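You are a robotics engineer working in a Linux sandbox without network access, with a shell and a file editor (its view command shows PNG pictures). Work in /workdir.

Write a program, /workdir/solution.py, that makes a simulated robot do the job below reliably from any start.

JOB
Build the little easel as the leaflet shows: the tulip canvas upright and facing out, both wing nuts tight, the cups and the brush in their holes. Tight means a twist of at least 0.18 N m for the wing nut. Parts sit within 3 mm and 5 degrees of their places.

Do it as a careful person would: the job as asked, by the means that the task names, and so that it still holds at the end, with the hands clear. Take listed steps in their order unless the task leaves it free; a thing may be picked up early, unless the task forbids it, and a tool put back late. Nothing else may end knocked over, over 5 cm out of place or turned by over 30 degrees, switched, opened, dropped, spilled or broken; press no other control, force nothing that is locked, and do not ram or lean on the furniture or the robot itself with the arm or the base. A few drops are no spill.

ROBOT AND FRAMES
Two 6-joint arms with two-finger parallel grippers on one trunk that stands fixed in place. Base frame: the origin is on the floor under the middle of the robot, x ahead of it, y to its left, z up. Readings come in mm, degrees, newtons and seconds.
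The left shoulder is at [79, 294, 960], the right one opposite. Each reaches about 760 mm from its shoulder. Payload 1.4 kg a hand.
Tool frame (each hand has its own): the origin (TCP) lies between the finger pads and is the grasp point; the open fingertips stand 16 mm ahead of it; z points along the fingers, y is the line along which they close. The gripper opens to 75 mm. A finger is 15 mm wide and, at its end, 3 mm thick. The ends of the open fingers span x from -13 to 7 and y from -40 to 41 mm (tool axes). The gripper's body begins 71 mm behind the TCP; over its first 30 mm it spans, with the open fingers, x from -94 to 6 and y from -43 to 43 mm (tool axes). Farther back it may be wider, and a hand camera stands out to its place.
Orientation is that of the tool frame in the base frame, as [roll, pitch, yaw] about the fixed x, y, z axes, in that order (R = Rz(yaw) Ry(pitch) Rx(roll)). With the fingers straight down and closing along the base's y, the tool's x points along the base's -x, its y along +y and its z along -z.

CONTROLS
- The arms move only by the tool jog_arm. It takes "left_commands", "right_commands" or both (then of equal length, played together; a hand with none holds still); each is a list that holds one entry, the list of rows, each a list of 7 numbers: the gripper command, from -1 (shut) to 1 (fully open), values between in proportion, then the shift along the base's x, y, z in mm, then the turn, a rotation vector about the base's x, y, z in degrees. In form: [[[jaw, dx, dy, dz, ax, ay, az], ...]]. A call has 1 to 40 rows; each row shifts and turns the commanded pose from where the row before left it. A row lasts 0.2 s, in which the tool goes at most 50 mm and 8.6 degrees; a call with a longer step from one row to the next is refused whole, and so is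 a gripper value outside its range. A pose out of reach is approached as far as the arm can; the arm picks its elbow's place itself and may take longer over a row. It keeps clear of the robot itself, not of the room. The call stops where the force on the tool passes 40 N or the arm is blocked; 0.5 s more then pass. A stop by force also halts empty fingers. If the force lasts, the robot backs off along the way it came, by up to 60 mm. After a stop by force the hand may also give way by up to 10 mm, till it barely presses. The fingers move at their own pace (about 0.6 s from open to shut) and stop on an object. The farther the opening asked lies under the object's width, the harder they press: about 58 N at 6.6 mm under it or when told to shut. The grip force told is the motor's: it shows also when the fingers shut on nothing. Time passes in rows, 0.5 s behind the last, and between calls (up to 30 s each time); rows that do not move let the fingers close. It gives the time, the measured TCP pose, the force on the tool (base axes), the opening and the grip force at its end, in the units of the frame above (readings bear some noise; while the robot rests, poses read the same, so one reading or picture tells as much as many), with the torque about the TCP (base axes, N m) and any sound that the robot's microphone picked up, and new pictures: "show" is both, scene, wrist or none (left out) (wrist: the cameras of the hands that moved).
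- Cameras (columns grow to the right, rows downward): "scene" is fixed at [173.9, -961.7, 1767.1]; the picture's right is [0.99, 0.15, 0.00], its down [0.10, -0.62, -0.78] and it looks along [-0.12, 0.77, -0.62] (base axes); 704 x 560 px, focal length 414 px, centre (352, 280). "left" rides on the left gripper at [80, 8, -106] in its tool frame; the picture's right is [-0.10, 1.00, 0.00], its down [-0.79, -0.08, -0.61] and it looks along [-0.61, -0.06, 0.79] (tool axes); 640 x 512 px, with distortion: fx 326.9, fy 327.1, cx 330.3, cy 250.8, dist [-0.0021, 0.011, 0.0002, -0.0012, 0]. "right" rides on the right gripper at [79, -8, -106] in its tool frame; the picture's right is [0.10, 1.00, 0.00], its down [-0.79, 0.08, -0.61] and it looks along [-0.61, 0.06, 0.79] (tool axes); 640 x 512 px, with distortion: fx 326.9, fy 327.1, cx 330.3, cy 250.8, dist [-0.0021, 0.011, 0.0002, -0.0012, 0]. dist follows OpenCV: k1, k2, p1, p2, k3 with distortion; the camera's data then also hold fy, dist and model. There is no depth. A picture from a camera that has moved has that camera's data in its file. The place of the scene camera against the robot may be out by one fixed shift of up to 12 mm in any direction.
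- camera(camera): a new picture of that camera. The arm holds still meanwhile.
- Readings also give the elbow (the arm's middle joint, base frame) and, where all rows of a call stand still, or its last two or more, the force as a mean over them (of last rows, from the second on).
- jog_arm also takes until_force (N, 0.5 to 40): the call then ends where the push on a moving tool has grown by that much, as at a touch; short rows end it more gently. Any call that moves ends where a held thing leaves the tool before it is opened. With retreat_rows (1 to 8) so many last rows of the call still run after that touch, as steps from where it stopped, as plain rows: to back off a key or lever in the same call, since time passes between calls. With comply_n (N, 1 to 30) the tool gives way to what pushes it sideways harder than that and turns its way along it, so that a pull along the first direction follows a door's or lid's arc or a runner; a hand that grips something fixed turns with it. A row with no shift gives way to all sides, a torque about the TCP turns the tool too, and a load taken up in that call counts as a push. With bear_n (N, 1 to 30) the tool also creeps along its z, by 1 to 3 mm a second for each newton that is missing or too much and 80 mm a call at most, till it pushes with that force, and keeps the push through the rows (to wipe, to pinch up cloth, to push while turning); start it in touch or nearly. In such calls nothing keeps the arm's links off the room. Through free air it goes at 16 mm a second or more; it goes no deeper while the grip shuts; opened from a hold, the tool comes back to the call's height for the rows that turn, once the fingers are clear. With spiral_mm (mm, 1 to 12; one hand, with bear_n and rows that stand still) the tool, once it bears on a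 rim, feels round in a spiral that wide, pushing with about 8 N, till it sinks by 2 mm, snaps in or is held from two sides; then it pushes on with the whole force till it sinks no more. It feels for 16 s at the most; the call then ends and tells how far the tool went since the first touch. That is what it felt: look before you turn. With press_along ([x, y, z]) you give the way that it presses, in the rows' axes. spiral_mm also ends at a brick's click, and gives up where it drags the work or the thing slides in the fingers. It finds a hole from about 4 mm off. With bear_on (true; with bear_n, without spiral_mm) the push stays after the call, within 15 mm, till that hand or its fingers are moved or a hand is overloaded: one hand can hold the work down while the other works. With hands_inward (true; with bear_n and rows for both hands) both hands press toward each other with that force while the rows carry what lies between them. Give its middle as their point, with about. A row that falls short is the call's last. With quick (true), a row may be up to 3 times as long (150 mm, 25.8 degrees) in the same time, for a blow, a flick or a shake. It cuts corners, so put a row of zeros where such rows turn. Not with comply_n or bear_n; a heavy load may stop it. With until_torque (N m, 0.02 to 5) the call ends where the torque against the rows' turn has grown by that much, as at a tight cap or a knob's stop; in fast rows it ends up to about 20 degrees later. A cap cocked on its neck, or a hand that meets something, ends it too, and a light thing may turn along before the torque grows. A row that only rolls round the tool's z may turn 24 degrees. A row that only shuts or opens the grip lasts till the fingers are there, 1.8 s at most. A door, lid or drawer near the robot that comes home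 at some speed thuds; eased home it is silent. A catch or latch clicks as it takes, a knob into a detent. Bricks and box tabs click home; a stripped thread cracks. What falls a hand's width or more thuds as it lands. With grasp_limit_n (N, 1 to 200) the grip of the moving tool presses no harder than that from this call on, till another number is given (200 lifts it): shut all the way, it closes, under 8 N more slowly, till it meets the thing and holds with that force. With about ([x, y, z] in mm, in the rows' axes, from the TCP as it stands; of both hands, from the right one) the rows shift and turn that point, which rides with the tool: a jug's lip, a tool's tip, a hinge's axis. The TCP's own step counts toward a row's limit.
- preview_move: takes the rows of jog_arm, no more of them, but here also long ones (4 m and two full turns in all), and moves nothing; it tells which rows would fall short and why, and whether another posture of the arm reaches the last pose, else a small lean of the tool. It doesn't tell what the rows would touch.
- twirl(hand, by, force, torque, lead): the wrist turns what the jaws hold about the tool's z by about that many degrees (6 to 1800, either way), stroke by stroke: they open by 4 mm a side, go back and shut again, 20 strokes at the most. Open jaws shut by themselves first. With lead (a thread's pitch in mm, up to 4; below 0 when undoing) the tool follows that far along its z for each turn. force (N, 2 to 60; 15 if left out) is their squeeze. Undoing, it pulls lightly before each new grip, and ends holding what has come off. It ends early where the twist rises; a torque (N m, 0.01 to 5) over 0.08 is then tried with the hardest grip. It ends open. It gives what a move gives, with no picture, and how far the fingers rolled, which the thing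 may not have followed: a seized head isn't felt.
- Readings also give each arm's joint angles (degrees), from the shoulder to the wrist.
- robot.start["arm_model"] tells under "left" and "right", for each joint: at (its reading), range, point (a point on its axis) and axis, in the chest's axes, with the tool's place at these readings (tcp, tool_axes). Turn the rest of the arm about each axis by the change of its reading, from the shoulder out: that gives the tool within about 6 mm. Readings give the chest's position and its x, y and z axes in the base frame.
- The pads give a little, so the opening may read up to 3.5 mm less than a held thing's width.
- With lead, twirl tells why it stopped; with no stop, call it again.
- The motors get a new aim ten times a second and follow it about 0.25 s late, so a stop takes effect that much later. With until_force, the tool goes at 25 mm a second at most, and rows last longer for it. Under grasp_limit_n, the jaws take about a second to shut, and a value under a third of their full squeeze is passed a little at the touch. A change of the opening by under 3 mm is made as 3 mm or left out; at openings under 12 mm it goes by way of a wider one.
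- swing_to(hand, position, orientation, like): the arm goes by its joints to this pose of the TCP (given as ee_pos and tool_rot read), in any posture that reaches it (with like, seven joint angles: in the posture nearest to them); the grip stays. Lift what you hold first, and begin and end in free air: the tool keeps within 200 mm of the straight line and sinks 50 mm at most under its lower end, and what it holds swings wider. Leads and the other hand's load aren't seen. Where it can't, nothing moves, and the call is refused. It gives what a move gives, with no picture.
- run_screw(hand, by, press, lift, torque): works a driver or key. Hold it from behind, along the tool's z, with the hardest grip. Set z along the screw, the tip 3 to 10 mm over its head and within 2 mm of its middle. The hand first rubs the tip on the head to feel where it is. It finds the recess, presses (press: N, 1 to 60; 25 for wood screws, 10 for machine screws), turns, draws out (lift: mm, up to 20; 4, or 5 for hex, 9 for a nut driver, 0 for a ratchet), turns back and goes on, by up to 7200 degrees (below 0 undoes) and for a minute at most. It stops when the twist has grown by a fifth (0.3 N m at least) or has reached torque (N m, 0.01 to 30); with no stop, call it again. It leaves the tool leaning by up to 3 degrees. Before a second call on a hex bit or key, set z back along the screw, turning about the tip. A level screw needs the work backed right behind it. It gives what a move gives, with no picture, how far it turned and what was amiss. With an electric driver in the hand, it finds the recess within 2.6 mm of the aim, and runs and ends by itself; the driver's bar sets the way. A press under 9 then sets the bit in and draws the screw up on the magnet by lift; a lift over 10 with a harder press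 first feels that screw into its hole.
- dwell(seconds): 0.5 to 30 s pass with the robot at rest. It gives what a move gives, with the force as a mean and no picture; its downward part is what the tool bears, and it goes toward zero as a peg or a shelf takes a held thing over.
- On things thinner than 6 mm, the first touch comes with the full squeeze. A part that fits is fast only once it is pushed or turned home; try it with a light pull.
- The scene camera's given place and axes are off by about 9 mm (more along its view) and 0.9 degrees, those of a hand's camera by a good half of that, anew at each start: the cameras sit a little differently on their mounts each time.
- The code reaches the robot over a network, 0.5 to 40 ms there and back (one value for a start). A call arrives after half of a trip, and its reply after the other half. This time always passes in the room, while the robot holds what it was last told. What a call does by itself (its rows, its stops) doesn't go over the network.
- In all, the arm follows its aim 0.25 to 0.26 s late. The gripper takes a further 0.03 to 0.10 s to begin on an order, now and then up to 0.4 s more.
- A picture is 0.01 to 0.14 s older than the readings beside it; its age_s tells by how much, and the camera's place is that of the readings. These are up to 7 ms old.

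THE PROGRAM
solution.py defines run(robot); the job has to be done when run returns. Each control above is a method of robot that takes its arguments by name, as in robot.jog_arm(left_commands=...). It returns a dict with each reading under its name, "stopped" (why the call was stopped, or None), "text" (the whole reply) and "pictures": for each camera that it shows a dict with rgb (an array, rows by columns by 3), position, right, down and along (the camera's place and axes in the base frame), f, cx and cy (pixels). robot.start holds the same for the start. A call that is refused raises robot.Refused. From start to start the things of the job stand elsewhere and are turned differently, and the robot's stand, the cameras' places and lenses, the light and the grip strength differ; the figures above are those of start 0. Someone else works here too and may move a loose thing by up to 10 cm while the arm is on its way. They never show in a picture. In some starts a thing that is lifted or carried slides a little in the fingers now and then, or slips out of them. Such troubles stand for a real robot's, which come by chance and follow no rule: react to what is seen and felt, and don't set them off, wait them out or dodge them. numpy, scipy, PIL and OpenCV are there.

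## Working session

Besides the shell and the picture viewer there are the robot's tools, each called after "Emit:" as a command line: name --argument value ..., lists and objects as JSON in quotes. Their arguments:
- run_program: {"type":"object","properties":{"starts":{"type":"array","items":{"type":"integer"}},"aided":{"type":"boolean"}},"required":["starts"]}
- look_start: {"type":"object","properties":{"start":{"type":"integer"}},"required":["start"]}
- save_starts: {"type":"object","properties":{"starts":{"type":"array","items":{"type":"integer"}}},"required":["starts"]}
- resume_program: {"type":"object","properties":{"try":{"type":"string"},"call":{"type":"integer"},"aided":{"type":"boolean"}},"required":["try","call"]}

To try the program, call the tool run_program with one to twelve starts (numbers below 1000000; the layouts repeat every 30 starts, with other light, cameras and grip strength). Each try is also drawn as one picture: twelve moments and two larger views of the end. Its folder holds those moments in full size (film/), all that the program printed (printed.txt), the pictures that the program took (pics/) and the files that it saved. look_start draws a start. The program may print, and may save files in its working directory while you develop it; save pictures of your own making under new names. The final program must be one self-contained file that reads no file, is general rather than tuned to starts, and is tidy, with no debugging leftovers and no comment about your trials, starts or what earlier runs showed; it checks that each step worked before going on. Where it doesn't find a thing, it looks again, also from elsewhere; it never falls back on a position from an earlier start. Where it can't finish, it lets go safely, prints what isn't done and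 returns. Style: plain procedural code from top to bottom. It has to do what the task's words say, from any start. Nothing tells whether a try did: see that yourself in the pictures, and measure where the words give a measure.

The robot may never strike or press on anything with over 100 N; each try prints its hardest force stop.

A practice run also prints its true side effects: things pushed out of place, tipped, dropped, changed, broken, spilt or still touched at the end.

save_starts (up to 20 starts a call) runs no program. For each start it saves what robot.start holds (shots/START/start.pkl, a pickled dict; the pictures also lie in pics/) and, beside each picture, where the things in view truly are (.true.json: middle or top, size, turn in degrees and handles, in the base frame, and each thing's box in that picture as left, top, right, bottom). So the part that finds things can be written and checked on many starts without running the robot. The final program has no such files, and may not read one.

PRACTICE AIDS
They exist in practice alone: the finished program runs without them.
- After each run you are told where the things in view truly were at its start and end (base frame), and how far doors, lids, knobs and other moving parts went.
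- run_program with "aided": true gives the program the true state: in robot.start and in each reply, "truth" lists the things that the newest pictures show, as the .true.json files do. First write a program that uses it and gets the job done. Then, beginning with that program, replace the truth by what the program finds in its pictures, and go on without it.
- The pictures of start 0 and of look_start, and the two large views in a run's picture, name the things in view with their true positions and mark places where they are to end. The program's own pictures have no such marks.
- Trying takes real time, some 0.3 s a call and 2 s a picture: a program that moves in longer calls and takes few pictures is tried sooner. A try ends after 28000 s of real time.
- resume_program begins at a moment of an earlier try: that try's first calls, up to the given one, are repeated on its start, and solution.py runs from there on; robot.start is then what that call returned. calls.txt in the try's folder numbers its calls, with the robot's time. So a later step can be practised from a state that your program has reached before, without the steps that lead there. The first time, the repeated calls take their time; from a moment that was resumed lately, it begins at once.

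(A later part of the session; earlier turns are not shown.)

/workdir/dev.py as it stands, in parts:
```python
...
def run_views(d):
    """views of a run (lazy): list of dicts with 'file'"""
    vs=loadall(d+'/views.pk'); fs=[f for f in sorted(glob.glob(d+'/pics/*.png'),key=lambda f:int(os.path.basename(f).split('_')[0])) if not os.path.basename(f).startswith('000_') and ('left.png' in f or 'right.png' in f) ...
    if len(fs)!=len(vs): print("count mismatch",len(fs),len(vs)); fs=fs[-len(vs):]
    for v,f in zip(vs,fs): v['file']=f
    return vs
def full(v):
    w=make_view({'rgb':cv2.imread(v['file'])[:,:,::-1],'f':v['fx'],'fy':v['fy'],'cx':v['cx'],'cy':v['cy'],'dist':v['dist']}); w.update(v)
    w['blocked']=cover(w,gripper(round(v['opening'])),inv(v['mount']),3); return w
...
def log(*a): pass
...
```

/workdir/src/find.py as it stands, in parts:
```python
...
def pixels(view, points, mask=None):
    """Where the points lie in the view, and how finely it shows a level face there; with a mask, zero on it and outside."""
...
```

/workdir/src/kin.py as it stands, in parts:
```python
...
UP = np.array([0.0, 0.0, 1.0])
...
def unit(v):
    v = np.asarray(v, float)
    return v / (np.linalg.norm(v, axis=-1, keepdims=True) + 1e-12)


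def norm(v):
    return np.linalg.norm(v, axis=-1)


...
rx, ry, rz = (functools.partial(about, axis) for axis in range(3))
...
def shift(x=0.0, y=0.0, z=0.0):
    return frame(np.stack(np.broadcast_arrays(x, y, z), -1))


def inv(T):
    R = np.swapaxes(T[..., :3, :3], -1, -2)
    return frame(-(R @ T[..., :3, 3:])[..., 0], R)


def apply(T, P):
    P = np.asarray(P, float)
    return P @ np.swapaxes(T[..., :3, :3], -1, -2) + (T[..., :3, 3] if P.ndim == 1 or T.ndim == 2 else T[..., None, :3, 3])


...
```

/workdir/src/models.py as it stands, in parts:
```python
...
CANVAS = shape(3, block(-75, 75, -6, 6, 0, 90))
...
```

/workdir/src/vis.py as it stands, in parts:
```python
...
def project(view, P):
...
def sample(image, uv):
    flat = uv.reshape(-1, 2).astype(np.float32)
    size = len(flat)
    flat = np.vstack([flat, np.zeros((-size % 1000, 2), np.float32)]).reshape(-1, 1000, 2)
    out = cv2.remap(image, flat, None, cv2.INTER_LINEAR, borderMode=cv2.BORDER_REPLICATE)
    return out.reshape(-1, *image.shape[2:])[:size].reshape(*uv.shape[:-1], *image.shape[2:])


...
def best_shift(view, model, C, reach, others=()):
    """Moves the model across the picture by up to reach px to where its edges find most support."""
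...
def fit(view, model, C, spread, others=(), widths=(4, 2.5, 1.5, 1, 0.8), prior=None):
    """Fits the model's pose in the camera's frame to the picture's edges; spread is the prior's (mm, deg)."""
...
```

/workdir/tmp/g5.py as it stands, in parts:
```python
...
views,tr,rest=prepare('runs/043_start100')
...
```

View /workdir/tmp/a.png

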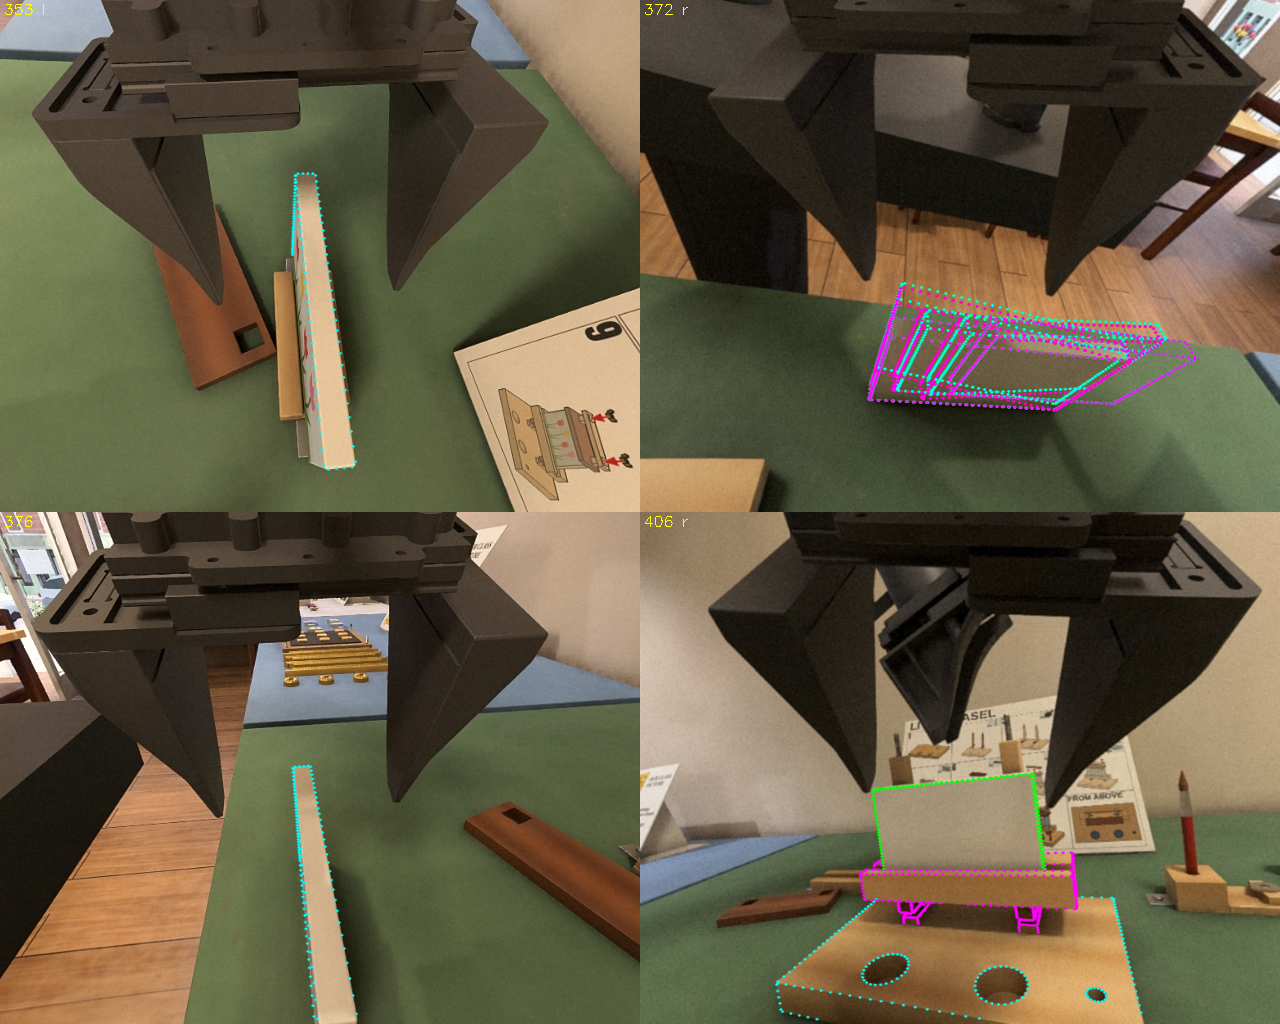

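```bash
cd /workdir && sed -n 1,175p src/vis.py; grep -n "CANVAS\|canvas" src/models.py src/parts.py
```

```text
# ---------------------------------------------------------------- shapes, and fitting them to pictures

def solid(points):
    """A convex body: its corners and its bounding planes."""
    points = np.asarray(points, float)
    hull = ConvexHull(points)
    return {'corners': points[hull.vertices], 'planes': np.unique(hull.equations.round(4), axis=0)}


def outline(corners, closed=True):
    corners = np.asarray(corners, float)
    count = len(corners) if closed else len(corners) - 1
    return {'lines': [(corners[i], corners[(i + 1) % len(corners)]) for i in range(count)]}


def window(x0, x1, y0, y1, z):
    return outline([(x0, y0, z), (x1, y0, z), (x1, y1, z), (x0, y1, z)])


def block(x0, x1, y0, y1, z0, z1):
    posts = [(np.array([x, y, z0], float), np.array([x, y, z1], float)) for x in (x0, x1) for y in (y0, y1)]
    return {'solids': [solid([p for post in posts for p in post])],
            'lines': window(x0, x1, y0, y1, z0)['lines'] + window(x0, x1, y0, y1, z1)['lines'] + posts}


def prism(corners, offset):
    """A flat convex outline pulled out by offset."""
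    near, far = np.asarray(corners, float), np.asarray(corners, float) + offset
    return {'solids': [solid(np.vstack([near, far]))], 'lines': outline(near)['lines'] + outline(far)['lines']}


def circle(centre, axis, radius, count):
    u = unit(np.cross(axis, [0.6, 0.8, 0] if abs(axis[2]) > 0.5 else [0, 0, 1]))
    v = np.cross(unit(axis), u)
    a = np.arange(count)[:, None] * 2 * np.pi / count
    return np.asarray(centre, float) + radius * (np.cos(a) * u + np.sin(a) * v), np.cos(a) * v - np.sin(a) * u


def ring(centre, radius, axis=(0, 0, 1)):
    return {'rings': [(centre, axis, radius)]}


def rod(a, b, radius, ends=(0, 1)):
    a, b = np.asarray(a, float), np.asarray(b, float)
    axis = unit(b - a)
    return {'solids': [solid(np.vstack([circle(c, axis, radius, 14)[0] for c in (a, b)]))],
            'rings': [((a, b)[i], axis, radius) for i in ends], 'rods': [(a, b, radius)]}


def shape(step, *pieces):
    """Joins pieces into a model and samples its edges every step mm."""
    model = {key: [x for piece in pieces for x in piece.get(key, [])] for key in ('solids', 'lines', 'rings', 'rods')}
    points, tangents = [], []
    for a, b in model['lines']:
        length = np.linalg.norm(b - a)
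        margin = min(1.5, 0.3 * length)
        t = np.linspace(margin, length - margin, int(np.clip(length / step, 4, 30)))[:, None]
        points.append(a + t * unit(b - a))
        tangents.append(unit(b - a) + 0 * t)
    for centre, axis, radius in model['rings']:
        p, t = circle(centre, axis, radius, int(np.clip(6.3 * radius / step, 16, 48)))
        points.append(p)
        tangents.append(t)
    model.update(points=np.vstack(points), tangents=np.vstack(tangents), step=step)
    return model


def joined(*members):
    """One model made of (model, pose) pairs."""
    return {'points': np.vstack([apply(T, model['points']) for model, T in members]),
            'tangents': np.vstack([model['tangents'] @ T[:3, :3].T for model, T in members]), 'step': 2,
            'solids': [solid(apply(T, body['corners'])) for model, T in members for body in model['solids']],
            'rods': [(apply(T, a), apply(T, b), radius) for model, T in members for a, b, radius in model['rods']]}


def hidden(points, eye, solids, margin):
    """Which points a solid (grown by margin) hides from the eye; all in the solids' frame."""
    out = np.zeros(len(points), bool)
    for body in solids:
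        n, d = body['planes'][:, :3], body['planes'][:, 3] - margin
        rate = n @ (points - eye).T + 1e-9
        t = -(n @ eye + d)[:, None] / rate
        out |= np.maximum(np.where(rate < 0, t, 0).max(0), 0) < np.minimum(np.where(rate > 0, t, 1).min(0), 1)
    return out


def project(view, P):
    x, y = P[..., 0] / np.maximum(P[..., 2], 1), P[..., 1] / np.maximum(P[..., 2], 1)
    k1, k2, p1, p2, k3 = view['dist']
    r2 = np.minimum(x * x + y * y, 3)
    g = 1 + r2 * (k1 + r2 * (k2 + r2 * k3))
    return np.stack([view['cx'] + view['fx'] * (x * g + 2 * p1 * x * y + p2 * (r2 + 2 * x * x)),
                     view['cy'] + view['fy'] * (y * g + 2 * p2 * x * y + p1 * (r2 + 2 * y * y))], -1)


def sample(image, uv):
    flat = uv.reshape(-1, 2).astype(np.float32)
    size = len(flat)
    flat = np.vstack([flat, np.zeros((-size % 1000, 2), np.float32)]).reshape(-1, 1000, 2)
    out = cv2.remap(image, flat, None, cv2.INTER_LINEAR, borderMode=cv2.BORDER_REPLICATE)
    return out.reshape(-1, *image.shape[2:])[:size].reshape(*uv.shape[:-1], *image.shape[2:])


def make_view(picture):
    rgb = np.asarray(picture['rgb'])
    light = (cv2.GaussianBlur(np.float32(rgb), (0, 0), 0.7) / 255) ** GAMMA
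    level = cv2.GaussianBlur(light.mean(2), (0, 0), 2.5)[..., None] + 0.16 ** GAMMA
    gx = cv2.Scharr(light, -1, 1, 0) / 32 / level / GAMMA
    gy = cv2.Scharr(light, -1, 0, 1) / 32 / level / GAMMA
    return {'rgb': rgb, 'gx': gx, 'gy': gy, 'fx': picture['f'], 'fy': picture.get('fy', picture['f']),
            'cx': picture['cx'], 'cy': picture['cy'], 'dist': picture.get('dist', np.zeros(5)),
            'blocked': np.zeros(rgb.shape[:2], np.uint8)}


def tinted(view):
    """The view with the edges of colour added, which still show where shade leaves little contrast."""
    level = np.log(cv2.GaussianBlur(np.float32(view['rgb']), (0, 0), 0.7) + 15)
    tint = level[..., ::2] - level[..., 1:2]
    return dict(view, **{key: np.dstack([view[key], cv2.Scharr(tint, -1, *way) / 32]) for key, way in (('gx', (1, 0)), ('gy', (0, 1)))})


def contour(view, model, C, others=()):
    """The model's visible edge points and tangents (model frame) for its pose C in the camera's frame."""
    eye = inv(C)[:3, 3]
    points, tangents = [model['points']], [model['tangents']]
    for a, b, radius in model['rods']:
        axis, length = unit(b - a), np.linalg.norm(b - a)
        away = (eye - a) - axis * ((eye - a) @ axis)
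        c = min(radius / (np.linalg.norm(away) + 1e-9), 1)
        t = np.linspace(1, length - 1, int(np.clip(length / model['step'], 5, 30)))[:, None]
        for sign in (-1, 1):
            points.append(a + t * axis + radius * (c * unit(away) + sign * np.sqrt(1 - c * c) * np.cross(axis, unit(away))))
            tangents.append(axis + 0 * t)
    points, tangents = np.vstack(points), np.vstack(tangents)
    P = apply(C, points)
    uv = project(view, P)
    height, width = view['blocked'].shape
    keep = (P[:, 2] > 20) & (uv > 4).all(1) & (uv < [width - 5, height - 5]).all(1)
    keep &= np.linalg.norm(np.cross(tangents, unit(points - eye)), axis=1) > 0.2
    keep[keep] = ~hidden(points[keep], eye, model['solids'], -0.15)
    for other, D in others:
        back = inv(D)
        keep[keep] = ~hidden(apply(back, P[keep]), back[:3, 3], other['solids'], other.get('margin', -0.15))
    keep[keep] = view['blocked'][uv[keep, 1].astype(int), uv[keep, 0].astype(int)] == 0
    return points[keep], tangents[keep]


def image_edges(view, C, points, tangents):
    uv = project(view, apply(C, points))
    along = unit(project(view, apply(C, points + 0.2 * tangents)) - uv)
    return uv, np.stack([-along[:, 1], along[:, 0]], 1)


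def strength(view, uv, normal):
    gx, gy = sample(view['gx'], uv), sample(view['gy'], uv)
    nx, ny = np.float32(normal[..., :1]), np.float32(normal[..., 1:])
    return [np.sqrt(np.einsum('...k,...k', part, part) / 3) for part in (gx * nx + gy * ny, gy * nx - gx * ny)]


def find_edges(view, uv, normal, reach):
    """For each point the offsets (px) and weights of the picture's edges along its normal."""
    s = np.arange(-reach - 1, reach + 1.01, 1.0)
    across, along = strength(view, uv[:, None] + s[:, None] * normal[:, None], normal[:, None])
    a, b, c = across[:, :-2], across[:, 1:-1], across[:, 2:]
    peak = (b > a) & (b >= c) & (b > 1.5 * along[:, 1:-1])
    offsets = s[1:-1] + np.clip(0.5 * (a - c) / np.minimum(a - 2 * b + c, -1e-9), -0.5, 0.5)
    return offsets, peak * np.clip((b - 0.012) / 0.07, 0, 1)


def slope(view, C, points, normal):
    """How the points' offsets along their normals change with a shift (mm) and turn (deg) in the model's frame."""
    P = apply(C, points)
    gx, gy = view['fx'] * normal[:, 0] / P[:, 2], view['fy'] * normal[:, 1] / P[:, 2]
src/models.py:60:CANVAS = shape(3, block(-75, 75, -6, 6, 0, 90))
src/parts.py:41:    'canvas': dict(model=CANVAS, colour='paper', levels=(40, 75, 88), weight=0.6, middle=(0, 0, 45), rest=shift(), same=ONLY,
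src/parts.py:59:    'stand': dict(model=joined((STAND, np.eye(4)), (CANVAS, shift(z=5))), sign=block(-50, 50, -21, -7, 0, 18), colour='wood',
```

```bash
cd /workdir && export OMP_NUM_THREADS=1 && cat > tmp/t213.py <<'E'
exec(open('dev.py').read())
rng=np.random.default_rng(0); rows=[]
for d in sorted(glob.glob('runs/05[013]_*')+glob.glob('runs/049_*')):
    vs=run_views(d); cand={-1:[],1:[]}
    for v in vs:
        t=[t for t in v['truth'] or [] if t['name']=='tulip canvas']
        if not t or v['n']<46 or t[0]['tilt']>3: continue
        t=t[0]; pose=shift(*t['centre'])@rz(t['yaw'])@shift(z=-45)
        eye=apply(inv(pose),v['pose'][:3,3]); c=unit(eye-45*UP)[1]
        uv=project(v,apply(inv(v['pose'])@pose,np.array([[0,0,55.]])))[0]
        if abs(c)>0.15 and 30<uv[0]<610 and 30<uv[1]<400 and norm(eye)<450: cand[int(np.sign(c))].append((v,pose,c,t['centre'][2]))
    for side in (-1,1):
        some=[x for x in cand[side] if x[3]<800]; rest=[x for x in cand[side] if x[3]>=800]
        pick=[some[k] for k in rng.permutation(len(some))[:5]]+rest[:3]
        for v,pose,c,z in pick:
            w=full(v); C=inv(w['pose'])@pose
            r=fit(w,CANVAS,best_shift(w,CANVAS,C,8),[4,4,2,1,1,2],(),(3,2,1.5,1,.8))
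            if r['support']<0.55: continue
            face=np.stack(np.meshgrid(np.arange(-62,63,2),[6*side],np.arange(34,81,2)),-1).reshape(-1,3)
            uv,weight=pixels(w,apply(w['pose']@r['C'],face),w['blocked']); shown=weight>0
            if shown.mean()<0.6: continue
            level=np.log(sample(cv2.GaussianBlur(np.float32(w['rgb']),(0,0),0.7),uv)+3); tint=(level[:,0]-level[:,1])[shown]
            rows.append((d,v['n'],side,c,z,r['support'],shown.mean(),tint-np.median(tint),sample(w['rgb'],uv).reshape(63,24,3)))
pickle.dump(rows,open('tmp/tul.pk','wb'))
for side in (-1,1):
  for th in (0.25,0.35,0.5):
    a=np.array([(r[7]>th).mean() for r in rows if r[2]==side]); print(side,th,len(a),np.percentile(a,[0,2,10,25,50,75,90,98,100]).round(3).tolist())
E
time python tmp/t213.py
```

```text
-1 0.25 162 [0.102, 0.127, 0.152, 0.158, 0.167, 0.178, 0.19, 0.223, 0.351]
-1 0.35 162 [0.087, 0.1, 0.112, 0.12, 0.128, 0.14, 0.148, 0.16, 0.169]
-1 0.5 162 [0.049, 0.068, 0.087, 0.101, 0.11, 0.12, 0.13, 0.137, 0.145]
1 0.25 36 [0.0, 0.0, 0.0, 0.0, 0.0, 0.0, 0.001, 0.011, 0.026]
1 0.35 36 [0.0, 0.0, 0.0, 0.0, 0.0, 0.0, 0.0, 0.0, 0.0]
1 0.5 36 [0.0, 0.0, 0.0, 0.0, 0.0, 0.0, 0.0, 0.0, 0.0]
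real	0m16.189s
user	0m13.263s
sys	0m0.520s
```

```bash
cd /workdir && grep -n "washer\|nut" runs/053_start289/log.txt | awk -F'[][]' '$2>500' | grep -v "stroke" | cut -c1-150 | head -90
```

```text
1388:[504]   fit held washer 2 n 60 sup 0.83 [ 0.12  0.08 -0.15  0.04 -0.25 -0.02]
1391:[504]   fit washer 2 n 68 sup 0.63 [ 0.93  0.71 -1.03 -0.41  0.06  0.08]
1397:[508]   fit held washer 2 n 60 sup 0.91 [ 0.1   0.05 -0.14  0.03 -0.32 -0.02]
1400:[508]   fit washer 2 n 63 sup 0.61 [ 1.36  0.41 -0.27 -0.09  0.24  0.02]
1406:[513]   fit held washer 2 n 55 sup 0.73 [ 0.23 -0.01 -0.01  0.05 -0.41 -0.04]
1409:[513]   fit washer 2 n 83 sup 0.48 [ 2.54  1.73  1.07 -0.41  0.21  0.17]
1414:[518]   fit placed washer 2 n 98 sup 0.62 [  0.62   0.06  -0.01  -0.2   -0.03 170.  ]
1415:[518] placed washer 2 right 0.83 98 0.62 [ 0.62  0.06 -0.01] 0.3
1416:[518]   TRUTH washer [-55.  35. 173.] yaw 92.0 tilt 0 [938.0, 940.0]
1417:[518] === FIT washer 1 right 7.4
1418:[521]   fit washer 1 n 102 sup 0.93 [-8.45  1.67 -1.46 -0.01  0.05  0.  ]
1421:[528] gripped washer 1 19.1 17.2 [-0.69 -0.3  -2.75]
1426:[533]   fit held washer 1 n 60 sup 0.87 [-0.11  0.09 -0.36 -0.01 -0.42  0.01]
1429:[533]   fit washer 1 n 76 sup 0.71 [-0.59  0.36 -0.25 -0.22  0.21 -0.07]
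1435:[537]   fit held washer 1 n 60 sup 0.95 [-0.15  0.05 -0.16  0.05 -0.12 -0.04]
1438:[537]   fit washer 1 n 76 sup 0.76 [ 0.42  0.19 -0.53 -0.12  0.09 -0.01]
1444:[544]   fit held washer 1 n 52 sup 0.8 [-0.14  0.04 -0.35  0.02 -0.51 -0.01]
1447:[544]   fit washer 1 n 70 sup 0.82 [ 0.72  0.42 -0.11 -0.16  0.36 -0.08]
1452:[549]   fit placed washer 1 n 77 sup 0.75 [ -0.16  -0.28  -0.42  -0.03   0.29 180.  ]
1453:[549] placed washer 1 right 0.79 77 0.75 [-0.16 -0.28 -0.42] 0.41
1454:[549]   TRUTH washer [ 55.  35. 173.] yaw 83.0 tilt 0 [938.0, 940.0]
1455:[549]   TRUTH washer [-55.  34. 173.] yaw 92.0 tilt 0 [938.0, 940.0]
1456:[549] === FIT nut 1 left 2.04
1457:[552]   fit nut 1 n 184 sup 0.81 [-3.65  1.2  -1.45 -0.02 -0.03  1.14]
1460:[560] gripped nut 1 12.8 57.8 [0.78 1.05 2.13]
1465:[565]   fit held nut 1 n 119 sup 0.77 [-2.01 -0.21 -1.13  0.   -0.03  0.04]
1468:[565]   fit nut 1 n 91 sup 0.87 [-1.1  -1.87  1.16  0.01 -0.11  0.1 ]
1474:[569]   fit held nut 1 n 120 sup 0.74 [-2.12 -0.14 -1.02  0.15  0.02  0.22]
1477:[569]   fit nut 1 n 96 sup 0.8 [-1.46 -1.67  1.43 -0.05 -0.12  0.09]
1483:[575]   fit held nut 1 n 115 sup 0.72 [-2.07 -0.11 -1.02  0.22  0.02  0.29]
1486:[575]   fit nut 1 n 70 sup 0.89 [-2.12 -2.4   2.31 -0.1  -0.21  0.14]
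1492:[579]   fit held nut 1 n 120 sup 0.78 [-2.15 -0.11 -0.95  0.2   0.05  0.28]
1495:[579]   fit nut 1 n 73 sup 0.88 [-1.8  -1.17  1.5  -0.08  0.08  0.08]
1501:[585]   fit held nut 1 n 119 sup 0.6 [-1.91 -0.24 -1.13 -0.03 -0.12 -0.08]
1504:[585]   fit nut 1 n 73 sup 0.84 [ 0.3  -2.15  0.77  0.02 -0.57  0.16]
1508:[592]   fit nut n 170 sup 0.71 [ 2.11  2.99  0.58 -0.1   0.02  0.29]
1511:[598]   fit nut n 221 sup 0.65 [ 0.12 -0.53 -0.04 -0.04  0.13 -0.18]
1514:[604]   fit nut n 166 sup 0.71 [ 0.74  0.33 -0.6   0.04  0.02  0.83]
1517:[609]   fit nut n 222 sup 0.67 [-0.39 -0.27  0.12 -0.01  0.12 -0.26]
1520:[614]   fit nut n 166 sup 0.72 [ 0.74  0.3  -0.55  0.   -0.    0.73]
1523:[620]   fit nut n 221 sup 0.65 [-0.79 -0.27 -0.15  0.1   0.09 -0.64]
1526:[625]   fit nut n 166 sup 0.76 [ 0.56  0.24 -0.54 -0.02 -0.02  0.65]
1529:[630]   fit nut n 222 sup 0.65 [-0.6  -0.13  0.04  0.07  0.1  -0.61]
1532:[635]   fit nut n 165 sup 0.73 [ 0.35  0.07 -0.62 -0.02  0.    0.55]
1535:[641]   fit nut n 219 sup 0.64 [ 0.1   0.41  0.37  0.03  0.1  -0.23]
1538:[646]   fit nut n 166 sup 0.75 [ 0.76  0.5  -0.44  0.01  0.01  0.65]
1541:[651]   fit nut n 229 sup 0.65 [-1.65 -1.05 -0.34  0.17  0.12 -1.03]
1544:[657]   fit nut n 166 sup 0.71 [ 1.01  0.14 -0.36  0.02  0.01  0.95]
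1547:[663]   fit nut n 221 sup 0.66 [-0.22  0.49 -0.14  0.15  0.1  -0.41]
1550:[669]   fit nut n 165 sup 0.68 [ 0.34 -0.52 -0.46  0.03 -0.04  1.5 ]
1553:[675]   fit nut n 229 sup 0.64 [-0.63 -0.08  0.05  0.16  0.11 -0.76]
1556:[681]   fit nut n 164 sup 0.74 [ 0.29  0.06 -0.4  -0.03  0.04  1.45]
1559:[687]   fit nut n 221 sup 0.69 [-0.86 -0.65  0.37  0.11  0.14 -0.31]
1562:[692]   fit nut n 166 sup 0.68 [ 0.34  0.37 -0.64  0.04  0.06  0.5 ]
1565:[698]   fit nut n 221 sup 0.64 [-0.2  -0.04 -0.16  0.12  0.1  -0.25]
1568:[703]   fit nut n 164 sup 0.69 [ 0.35 -0.08 -0.53  0.    0.02  0.44]
1571:[708]   fit nut n 207 sup 0.67 [-0.96  0.23  0.41  0.66  0.37  8.64]
1574:[713]   fit nut n 176 sup 0.73 [  1.14   0.23  -1.03   0.47   0.05 171.69]
1577:[719]   fit nut n 220 sup 0.64 [-0.15 -0.03 -0.02  0.13  0.09 -0.08]
1580:[725]   fit nut n 165 sup 0.71 [ 0.42 -0.04 -0.55 -0.16  0.02  1.04]
1583:[730]   fit nut n 196 sup 0.72 [-0.12  0.88  0.23  0.17  0.12 20.23]
1588:[739]   fit nut n 176 sup 0.75 [-0.57 -1.03 -0.2  -0.14  0.22  0.84]
1590:[742]   fit nut n 209 sup 0.73 [ 1.29 -1.13 -0.12 -0.1   0.09  0.02]
1593:[751]   fit nut n 213 sup 0.79 [-0.36 -1.71  0.84  0.    0.04  0.23]
1595:[751]   TRUTH wing nut [-55.  35. 182.] yaw 37.0 tilt 0 [940.0, 956.0]
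1596:[751] === MOVE nut 2 left 11.68 -16 [496.   545.51]
1597:[754]   fit nut 2 n 166 sup 0.03 [ 7.26 13.95  1.75 -0.    0.01 -0.13]
1598:[754] TROUBLE the nut 2 is not where it was 
1599:[757]   fit nut 2 n 219 sup 0.02 [ 6.11 -0.36  0.22 -0.    0.01  0.61]
1600:[757]   fit nut 2 n 219 sup 0.02 [ 0.76 -0.05  0.04  0.    0.   -0.24]
1601:[757]   fit nut 2 n 157 sup 0.26 [  4.36   0.49   0.06  -0.05   0.   -25.64]
1602:[757]   fit nut 2 n 158 sup 0.27 [ 1.63 -0.44  0.08 -0.02  0.01 -7.37]
1603:[757]   fit nut 2 n 203 sup 0.38 [ 0.51 -0.05  0.33 -0.01 -0.    9.25]
1604:[757]   fit nut 2 n 205 sup 0.33 [-0.04 -0.07  0.41  0.01  0.01  3.31]
1605:[757]   fit nut 2 n 182 sup 0.28 [  0.49  -0.28   0.17  -0.    -0.01 -12.58]
1606:[757]   fit nut 2 n 181 sup 0.27 [-0.15  0.03  0.15 -0.02  0.   -0.33]
1607:[757]   fit nut 2 n 0 sup 0.0 [-0.14 -3.39  1.98 -0.75 -0.21 -0.42]
1608:[757]   fit nut 2 n 0 sup 0.0 [ 0.85  0.15  0.54 -0.03 -0.2   0.1 ]
1609:[757]   fit nut 2 n 105 sup 0.0 [-0.95 -0.51 -0.01  0.   -0.    0.09]
1610:[757]   fit nut 2 n 121 sup 0.0 [-0.    0.03 -0.   -0.   -0.    0.  ]
1611:[757]   fit nut 2 n 0 sup 0.0 [ 2.88  1.24  1.43  0.07 -0.64  0.43]
1612:[757]   fit nut 2 n 79 sup 0.0 [ 0.06 -0.14  0.01  0.    0.   -0.  ]
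1613:[757]   fit nut 2 n 47 sup 0.01 [ 2.98 -2.24  0.14  0.    0.    0.16]
1614:[757]   fit nut 2 n 48 sup 0.02 [ 1.06  0.28  0.08 -0.    0.    0.08]
1615:[757]   fit nut 2 n 104 sup 0.02 [ 6.2   1.27  0.33 -0.    0.    0.06]
1616:[757]   fit nut 2 n 0 sup 0.0 [ 0.01  0.91  0.04  0.11 -0.01  0.14]
1617:[757]   fit nut 2 n 52 sup 0.01 [ 0.42 -1.78  0.02  0.    0.    0.36]
1618:[757]   fit nut 2 n 66 sup 0.03 [ 0.61  1.47  0.05 -0.   -0.    0.46]
1619:[757]   fit nut 2 n 100 sup 0.21 [-3.14 12.68 -0.53 -0.01  0.01 -1.15]
1620:[757]   fit nut 2 n 101 sup 0.18 [ 1.02  0.11  0.03 -0.01 -0.01 -1.2 ]
```

```bash
cd /workdir && awk -F'[][]' '$2>757 && $2<1010' runs/053_start289/log.txt | grep -v "fit nut 2 n .* sup 0\.[0-3]\|fit base\|fit mate\|settle\|fit nut n" | cut -c1-150 | head -120
```

```text
[759]   fit nut 2 n 143 sup 0.47 [-4.52 -8.31  0.07  0.02  0.    1.69]
[759] locate nut 2 [0.32 0.55] [0.3  0.55] [0.   0.71] [0.   0.71]
[759] locate nut 2 [0.26 0.55] [0.27 0.42] [0.21 0.42] [0.14 0.42]
[761]   fit nut 2 n 8 sup 0.5 [ 3.45 -5.54  0.4   0.    0.01  1.39]
[761]   fit nut 2 n 143 sup 0.47 [-4.52 -8.31  0.07  0.02  0.    1.69]
[761] locate nut 2 [0.32 0.55] [0.3  0.55] [0.21 0.64] [0.19 0.64]
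[761] locate nut 2 [0.22 0.42] [0.11 0.54] [0.12 0.42] [0.  0.6]
[765]   fit nut 2 n 77 sup 0.42 [ 1.39 -3.84 -0.24  0.01 -0.03  0.57]
[765]   fit nut 2 n 86 sup 0.54 [-4.34 -1.25 -0.33  0.01  0.02 -8.87]
[765]   fit nut 2 n 81 sup 0.51 [-0.36 -0.23 -0.12  0.02  0.02 -0.4 ]
[765]   fit nut 2 n 40 sup 0.52 [-10.34  -3.86  -1.1   -0.    -0.04  -1.07]
[765]   fit nut 2 n 109 sup 0.4 [-2.78  5.46  0.38 -0.01  0.    1.02]
[765] locate nut 2 [0.51 0.52] [0.46 0.52] [0.33 0.55] [0.31 0.55]
[765]   fit nut 2 n 86 sup 0.53 [-0.65 -1.41 -0.15  0.01  0.02 -8.83]
[765]   fit nut 2 n 81 sup 0.51 [-0.09 -0.1  -0.09  0.02  0.02 -0.45]
[765] locate nut 2 [0.51 0.48] [0.38 0.61] [0.3  0.61] [0.3  0.61]
[769]   fit nut 2 n 77 sup 0.42 [ 1.39 -3.84 -0.24  0.01 -0.03  0.57]
[769]   fit nut 2 n 86 sup 0.54 [-4.34 -1.25 -0.33  0.01  0.02 -8.87]
[769]   fit nut 2 n 81 sup 0.51 [-0.36 -0.23 -0.12  0.02  0.02 -0.4 ]
[769]   fit nut 2 n 40 sup 0.52 [-10.34  -3.86  -1.1   -0.    -0.04  -1.07]
[769]   fit nut 2 n 109 sup 0.4 [-2.78  5.46  0.38 -0.01  0.    1.02]
[769] locate nut 2 [0.51 0.52] [0.46 0.52] [0.33 0.55] [0.31 0.55]
[769] locate nut 2 [0.12 0.56] [0.  0.6] [0.01 0.56] [0.   0.56]
[772]   fit nut 2 n 77 sup 0.42 [ 1.39 -3.84 -0.24  0.01 -0.03  0.57]
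[772]   fit nut 2 n 86 sup 0.54 [-4.34 -1.25 -0.33  0.01  0.02 -8.87]
[772]   fit nut 2 n 81 sup 0.51 [-0.36 -0.23 -0.12  0.02  0.02 -0.4 ]
[772]   fit nut 2 n 40 sup 0.52 [-10.34  -3.86  -1.1   -0.    -0.04  -1.07]
[772] locate nut 2 [0.51 0.52] [0.46 0.52] [0.33 0.55] [0.31 0.55]
[772]   fit nut 2 n 28 sup 0.46 [-2.75 -9.12 -0.01  0.03  0.01 -1.53]
[772] locate nut 2 [0.  0.6] [0.01 0.52] [0.   0.53] [0.   0.53]
[775]   fit nut 2 n 77 sup 0.42 [ 1.39 -3.84 -0.24  0.01 -0.03  0.57]
[775]   fit nut 2 n 186 sup 0.51 [ 0.14 -0.2  -0.11 -0.    0.   -2.38]
[775] locate nut 2 [0.51 0.52] [0.33 0.55] [0.32 0.52] [0.31 0.55]
[775]   fit nut 2 n 31 sup 0.55 [-13.48  -1.35  -0.54   0.01  -0.02  -3.21]
[775]   fit nut 2 n 92 sup 0.48 [  5.48 -10.89   0.43   0.01  -0.01   0.48]
[775]   fit nut 2 n 93 sup 0.5 [ 0.42 -0.62  0.05  0.01 -0.01  0.41]
[775]   fit nut 2 n 59 sup 0.55 [ 0.9  -6.78  0.3  -0.    0.03  1.62]
[775] locate nut 2 [0.55 0.42] [0.38 0.47] [0.32 0.52] [0.29 0.47]
[777]   fit nut 2 n 33 sup 0.51 [-4.29  8.51  0.16 -0.01  0.   -0.91]
[777]   fit nut 2 n 142 sup 0.43 [-4.43 -6.1   0.13  0.01  0.01 -0.86]
[777] locate nut 2 [0.32 0.55] [0.31 0.54] [0.17 0.54] [0.11 0.54]
[777]   fit nut 2 n 58 sup 0.58 [12.71  3.56  0.22 -0.01  0.01  2.87]
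[777]   fit nut 2 n 59 sup 0.57 [ 0.07  0.22 -0.06 -0.   -0.    0.46]
[777]   fit nut 2 n 46 sup 0.59 [ -5.28  -4.37  -0.27   0.02   0.02 -13.02]
[777]   fit nut 2 n 42 sup 0.64 [-0.16 -0.21 -0.04  0.01  0.02 -1.72]
[777] locate nut 2 [0.57 0.5 ] [0.29 0.43] [0.11 0.5 ] [0.  0.6]
[779]   fit nut 2 n 23 sup 0.43 [-3.2   9.35  0.13 -0.    0.01 -2.39]
[779] locate nut 2 [0.33 0.56] [0.28 0.54] [0.21 0.54] [0.18 0.54]
[779]   fit nut 2 n 75 sup 0.52 [-0.62  8.05 -0.31 -0.03 -0.01 10.73]
[779]   fit nut 2 n 76 sup 0.5 [-0.01  0.53  0.06 -0.02 -0.01  0.93]
[779]   fit nut 2 n 128 sup 0.41 [-0.04  0.39 -0.17  0.01 -0.02  0.15]
[779]   fit nut 2 n 116 sup 0.43 [ 5.15 -4.07  0.26  0.01  0.01 -3.17]
[779] locate nut 2 [0.41 0.5 ] [0.25 0.46] [0.25 0.46] [0.17 0.44]
[782]   fit nut 2 n 23 sup 0.43 [-3.2   9.35  0.13 -0.    0.01 -2.39]
[782]   fit nut 2 n 12 sup 0.5 [13.85  6.94 -1.41  0.01  0.01  0.39]
[782]   fit nut 2 n 10 sup 0.8 [ 2.19  0.64 -0.28  0.    0.   -0.09]
[782] locate nut 2 [0.33 0.56] [0.18 0.56] [0.07 0.6 ] [0.08 0.56]
[782]   fit nut 2 n 16 sup 0.69 [-5.47 14.49 -0.62 -0.02  0.01  3.04]
[782]   fit nut 2 n 17 sup 0.82 [ 1.02  2.84 -0.12 -0.01  0.    1.13]
[782] locate nut 2 [0.31 0.51] [0.13 0.53] [0.  0.6] [0.   0.55]
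[785]   fit nut 2 n 12 sup 0.5 [13.85  6.94 -1.41  0.01  0.01  0.39]
[785]   fit nut 2 n 10 sup 0.8 [ 2.19  0.64 -0.28  0.    0.   -0.09]
[785] locate nut 2 [0.28 0.54] [0.21 0.54] [0.18 0.56] [0.18 0.54]
[785] locate nut 2 [0.  0.6] [0.03 0.48] [0.   0.52] [0.   0.52]
[787]   fit nut 2 n 12 sup 0.5 [13.85  6.94 -1.41  0.01  0.01  0.39]
[787]   fit nut 2 n 10 sup 0.8 [ 2.19  0.64 -0.28  0.    0.   -0.09]
[787] locate nut 2 [0.27 0.54] [0.2  0.56] [0.2  0.54] [0.18 0.56]
[787] locate nut 2 [0.03 0.53] [0.  0.6] [0.   0.53] [0.   0.53]
[789]   fit nut 2 n 12 sup 0.5 [13.85  6.94 -1.41  0.01  0.01  0.39]
[789]   fit nut 2 n 10 sup 0.8 [ 2.19  0.64 -0.28  0.    0.   -0.09]
[789] locate nut 2 [0.3  0.54] [0.25 0.54] [0.2  0.56] [0.19 0.54]
[789]   fit nut 2 n 59 sup 0.47 [ -4.53   8.78   0.24   0.05   0.03 -15.53]
[789]   fit nut 2 n 55 sup 0.51 [ 0.24  0.02  0.01  0.03  0.02 -3.94]
[789]   fit nut 2 n 102 sup 0.41 [-0.17 -1.32 -0.08  0.01  0.03  2.46]
[789]   fit nut 2 n 101 sup 0.44 [-0.11  0.02 -0.09  0.02  0.03  0.76]
[789] locate nut 2 [0.51 0.44] [0.44 0.42] [0.35 0.42] [0.27 0.44]
[792]   fit nut 2 n 187 sup 0.63 [ 0.55  0.64 -0.34  0.01  0.02  1.4 ]
[792]   fit nut 2 n 187 sup 0.63 [-0.    0.   -0.34  0.01  0.02  0.04]
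[792]   fit nut 2 n 229 sup 0.45 [ 0.36  0.87 -0.58  0.01  0.01 -2.23]
[792]   fit nut 2 n 229 sup 0.46 [-0.03  0.09 -0.6  -0.    0.02 -0.76]
[792] locate nut 2 [0.63 1.05] [0.46 1.05] [0.34 1.05] [0.12 0.53]
[792] === MOVE nut 2 left 14.07 25 [349.31 519.56]
[795]   fit nut 2 n 177 sup 0.73 [ 0.84 -5.23  0.08 -0.   -0.02 -0.32]
[802] gripped nut 2 12.2 57.4 [-1.49 -2.69  1.7 ]
[805] lifted [-0.92  1.02 -1.74  0.22  0.07 -0.03]
[813]   fit nut 2 n 205 sup 0.74 [  0.87  -0.19  -0.17   0.01  -0.03 -18.78]
[813]   fit nut 2 n 205 sup 0.74 [ 0.02  0.01 -0.2  -0.02 -0.03 -0.7 ]
[813]   fit nut 2 n 205 sup 0.74 [ 0.22 -0.62 -0.2  -0.02 -0.03  3.92]
[813]   fit nut 2 n 205 sup 0.74 [-0.01 -0.   -0.2  -0.02 -0.03  0.16]
[813]   fit nut 2 n 206 sup 0.72 [  0.18  -0.64  -0.13   0.03   0.02 -53.85]
[813]   fit nut 2 n 205 sup 0.74 [ 0.03  0.02 -0.2  -0.01 -0.03 -1.95]
[813]   fit nut 2 n 175 sup 0.48 [ 0.14 -0.76 -0.03 -0.03 -0.03 -0.41]
[813]   fit nut 2 n 175 sup 0.48 [-0.   -0.01 -0.03 -0.03 -0.03 -0.09]
[813] locate nut 2 [0.74 1.34] [0.74 1.34] [0.74 0.6 ] [0.48 1.34]
[813] === FIT nut 2 left 2.22
[815]   fit nut 2 n 177 sup 0.83 [ 0.85  3.17 -0.47  0.05  0.02 -0.39]
[821] gripped nut 2 12.8 57.8 [-0.67  0.54  1.11]
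[822] lifted [-2.49 -0.91 -3.7  -0.39  0.76 -0.02]
[824] watch 28 [0.71 0.8 ] [ 298.24 -113.15 1041.34]
[826] easel moved [ 2.79  0.93 -0.08]
[826]   fit held nut 2 n 114 sup 0.92 [-0.96 -0.28 -0.54 -0.08 -0.02 -0.1 ]
[826]   fit nut 2 n 84 sup 0.71 [-0.52 -0.89  0.38  0.01  0.25 -0.11]
[826] line_up [-0.09 -0.78  0.07  0.08  0.14 -0.32  0.24 -0.24  1.02  0.01  0.08  0.12] [0.44 0.56 0.34 0.5  0.75 0.48]
[826] leans [33.03 51.53 60.69 44.24] [2.07 0.4  1.11 1.39] [0, 3, 2, 1]
[830]   fit held nut 2 n 114 sup 0.93 [-0.95 -0.27 -0.55 -0.05 -0.06 -0.06]
[830]   fit nut 2 n 77 sup 0.75 [-0.35 -1.02  0.38 -0.01  0.05 -0.09]
[830] line_up [ 0.07 -2.22 -0.36  0.18  0.21 -0.35  0.29 -0.24  1.   -0.   -0.03  0.07] [0.41 0.49 0.27 0.49 0.73 0.5 ]
[832] entered? 0 -0.36
[837]   fit held nut 2 n 115 sup 0.88 [-0.94 -0.26 -0.56 -0.04  0.01 -0.04]
[837]   fit nut 2 n 89 sup 0.74 [-0.46 -3.55 -0.02 -0.04  0.19 -0.08]
[837] line_up [-0.23 -1.21 -0.81 -0.02  0.03 -0.02  0.37 -0.22  0.98  0.    0.06  0.05] [0.46 2.2  0.83 0.63 0.8  0.58]
[841] entered? 1 -3.68
[843]   fit held nut 2 n 113 sup 0.64 [-0.67 -0.33 -0.79 -0.31  0.05 -0.36]
[843]   fit nut 2 n 80 sup 0.7 [ 0.78 -2.25  0.4  -0.02 -0.2  -0.02]
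[843] line_up [ 0.78 -0.74 -0.11 -0.01 -0.04 -0.    0.18 -0.3   0.97  0.02 -0.02  0.45] [0.46 2.2  0.88 0.63 0.8  0.59]
[843] caught? 6.0
[847] wrench [1.4  1.09] [270   0]
[854] stroke 47.5 1.02 29.2 0.31
[860] stroke 91.97 0.44 12.8 0.17
[866] stroke 90.55 0.53 29.2 0.2
```

```bash
cd /workdir && export OMP_NUM_THREADS=1 && cat > tmp/t214.py <<'E'
exec(open('dev.py').read())
d='runs/053_start289'; last=None
for v in run_views(d):
    if v['n']<540: continue
    w=[(t['name'][:4],[int(x) for x in t['centre']],t['tilt']) for t in v['truth'] or [] if t['name'] in('washer','wing nut')]
    if w!=last: print(v['n'],v['hand'][0],w)
    last=w
E
python tmp/t214.py | awk '$1>735' | cut -c1-200 | head -60
```

```text
742 r [('wash', [427, 95, 939], 0), ('wing', [428, 95, 948], 0)]
765 r []
775 l [('wash', [344, 104, 767], 180)]
777 l []
782 r [('wash', [344, 104, 767], 180)]
792 r [('wash', [344, 104, 767], 180), ('wing', [214, 128, 748], 0)]
813 l [('wash', [344, 104, 767], 180), ('wing', [352, 518, 748], 0)]
825 l [('wash', [344, 104, 767], 180), ('wing', [425, -17, 983], 1), ('wing', [428, 95, 948], 0)]
826 r [('wash', [344, 104, 767], 180), ('wash', [427, 95, 939], 0), ('wing', [425, -17, 983], 1), ('wing', [428, 95, 948], 0)]
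829 l [('wash', [344, 104, 767], 180), ('wash', [427, 95, 939], 0), ('wing', [425, -16, 961], 1), ('wing', [428, 95, 948], 0)]
836 l [('wash', [344, 104, 767], 180), ('wash', [427, 95, 939], 0), ('wing', [429, -14, 960], 1), ('wing', [428, 95, 948], 0)]
842 l [('wash', [344, 104, 767], 180), ('wash', [426, 95, 939], 0), ('wing', [426, -16, 954], 1), ('wing', [426, 95, 948], 0)]
850 r [('wash', [427, 95, 939], 0), ('wing', [428, -15, 954], 0), ('wing', [428, 95, 948], 0)]
856 r [('wash', [344, 104, 767], 180), ('wash', [427, 95, 939], 0), ('wing', [428, -15, 954], 0), ('wing', [428, 95, 948], 0)]
868 r [('wash', [344, 104, 767], 180), ('wash', [427, 95, 939], 0), ('wing', [428, -15, 953], 0), ('wing', [428, 95, 948], 0)]
890 r [('wash', [344, 104, 767], 180), ('wash', [427, 95, 939], 0), ('wing', [428, -14, 952], 0), ('wing', [428, 95, 948], 0)]
895 r [('wash', [344, 104, 767], 180), ('wash', [427, 95, 939], 0), ('wing', [428, -15, 952], 0), ('wing', [428, 95, 948], 0)]
911 r [('wash', [344, 104, 767], 180), ('wash', [427, 95, 939], 0), ('wing', [428, -15, 951], 0), ('wing', [427, 95, 948], 0)]
916 r [('wash', [344, 104, 767], 180), ('wash', [427, 95, 939], 0), ('wing', [428, -14, 951], 0), ('wing', [428, 95, 948], 0)]
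927 r [('wash', [344, 104, 767], 180), ('wash', [427, 95, 939], 0), ('wing', [428, -15, 951], 0), ('wing', [428, 95, 948], 0)]
933 r [('wash', [344, 104, 767], 180), ('wash', [427, 95, 939], 0), ('wing', [428, -16, 950], 0), ('wing', [427, 95, 948], 0)]
938 r [('wash', [344, 104, 767], 180), ('wash', [427, 95, 939], 0), ('wing', [428, -15, 950], 0), ('wing', [427, 95, 948], 0)]
948 r [('wash', [344, 104, 767], 180), ('wash', [427, 95, 939], 0), ('wing', [428, -15, 950], 0), ('wing', [428, 95, 948], 0)]
954 r [('wash', [344, 104, 767], 180), ('wash', [427, 95, 939], 0), ('wing', [428, -15, 949], 0), ('wing', [428, 95, 948], 0)]
964 r [('wash', [344, 104, 767], 180), ('wash', [426, 95, 939], 0), ('wing', [428, -15, 949], 0), ('wing', [426, 95, 948], 0)]
974 r [('wash', [344, 104, 767], 180), ('wash', [426, 95, 939], 1), ('wing', [428, -15, 948], 0), ('wing', [426, 95, 948], 1)]
979 r [('wash', [344, 104, 767], 180), ('wash', [426, 95, 939], 0), ('wing', [428, -15, 948], 0), ('wing', [426, 95, 948], 0)]
984 r [('wash', [344, 104, 767], 180), ('wash', [427, 95, 939], 0), ('wing', [428, -14, 948], 0), ('wing', [427, 95, 948], 0)]
994 r [('wash', [344, 104, 767], 180), ('wash', [426, 95, 939], 0), ('wing', [428, -15, 947], 0), ('wing', [426, 95, 948], 0)]
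1000 r [('wash', [344, 104, 767], 180), ('wash', [426, 95, 939], 1), ('wing', [428, -15, 947], 0), ('wing', [426, 94, 948], 1)]
1010 r [('wash', [344, 104, 767], 180), ('wash', [426, 95, 939], 1), ('wing', [428, -15, 947], 0), ('wing', [426, 95, 948], 1)]
1016 r [('wash', [344, 104, 767], 180), ('wash', [426, 95, 939], 1), ('wing', [428, -15, 946], 0), ('wing', [426, 94, 948], 1)]
1025 r [('wash', [344, 104, 767], 180), ('wash', [427, 95, 939], 0), ('wing', [428, -15, 946], 0), ('wing', [427, 95, 948], 0)]
1063 l [('wash', [344, 104, 767], 180), ('wing', [428, -15, 946], 0)]
1073 r [('wash', [344, 105, 767], 180), ('wing', [428, -15, 946], 0)]
1084 r [('wash', [343, 91, 747], 180), ('wing', [428, -15, 946], 0)]
1085 l [('wash', [427, 95, 939], 0), ('wing', [428, 95, 948], 0)]
1100 r [('wash', [427, 95, 939], 0), ('wing', [428, -15, 946], 0), ('wing', [428, 95, 948], 0)]
1105 r [('wash', [427, 95, 939], 0), ('wing', [428, 95, 948], 0)]
1130 r [('wash', [427, 95, 939], 0), ('wing', [428, -15, 946], 0), ('wing', [428, 95, 948], 0)]
1141 r [('wash', [427, 95, 939], 0), ('wing', [428, 95, 948], 0)]
1142 l [('wing', [428, -15, 946], 0)]
```

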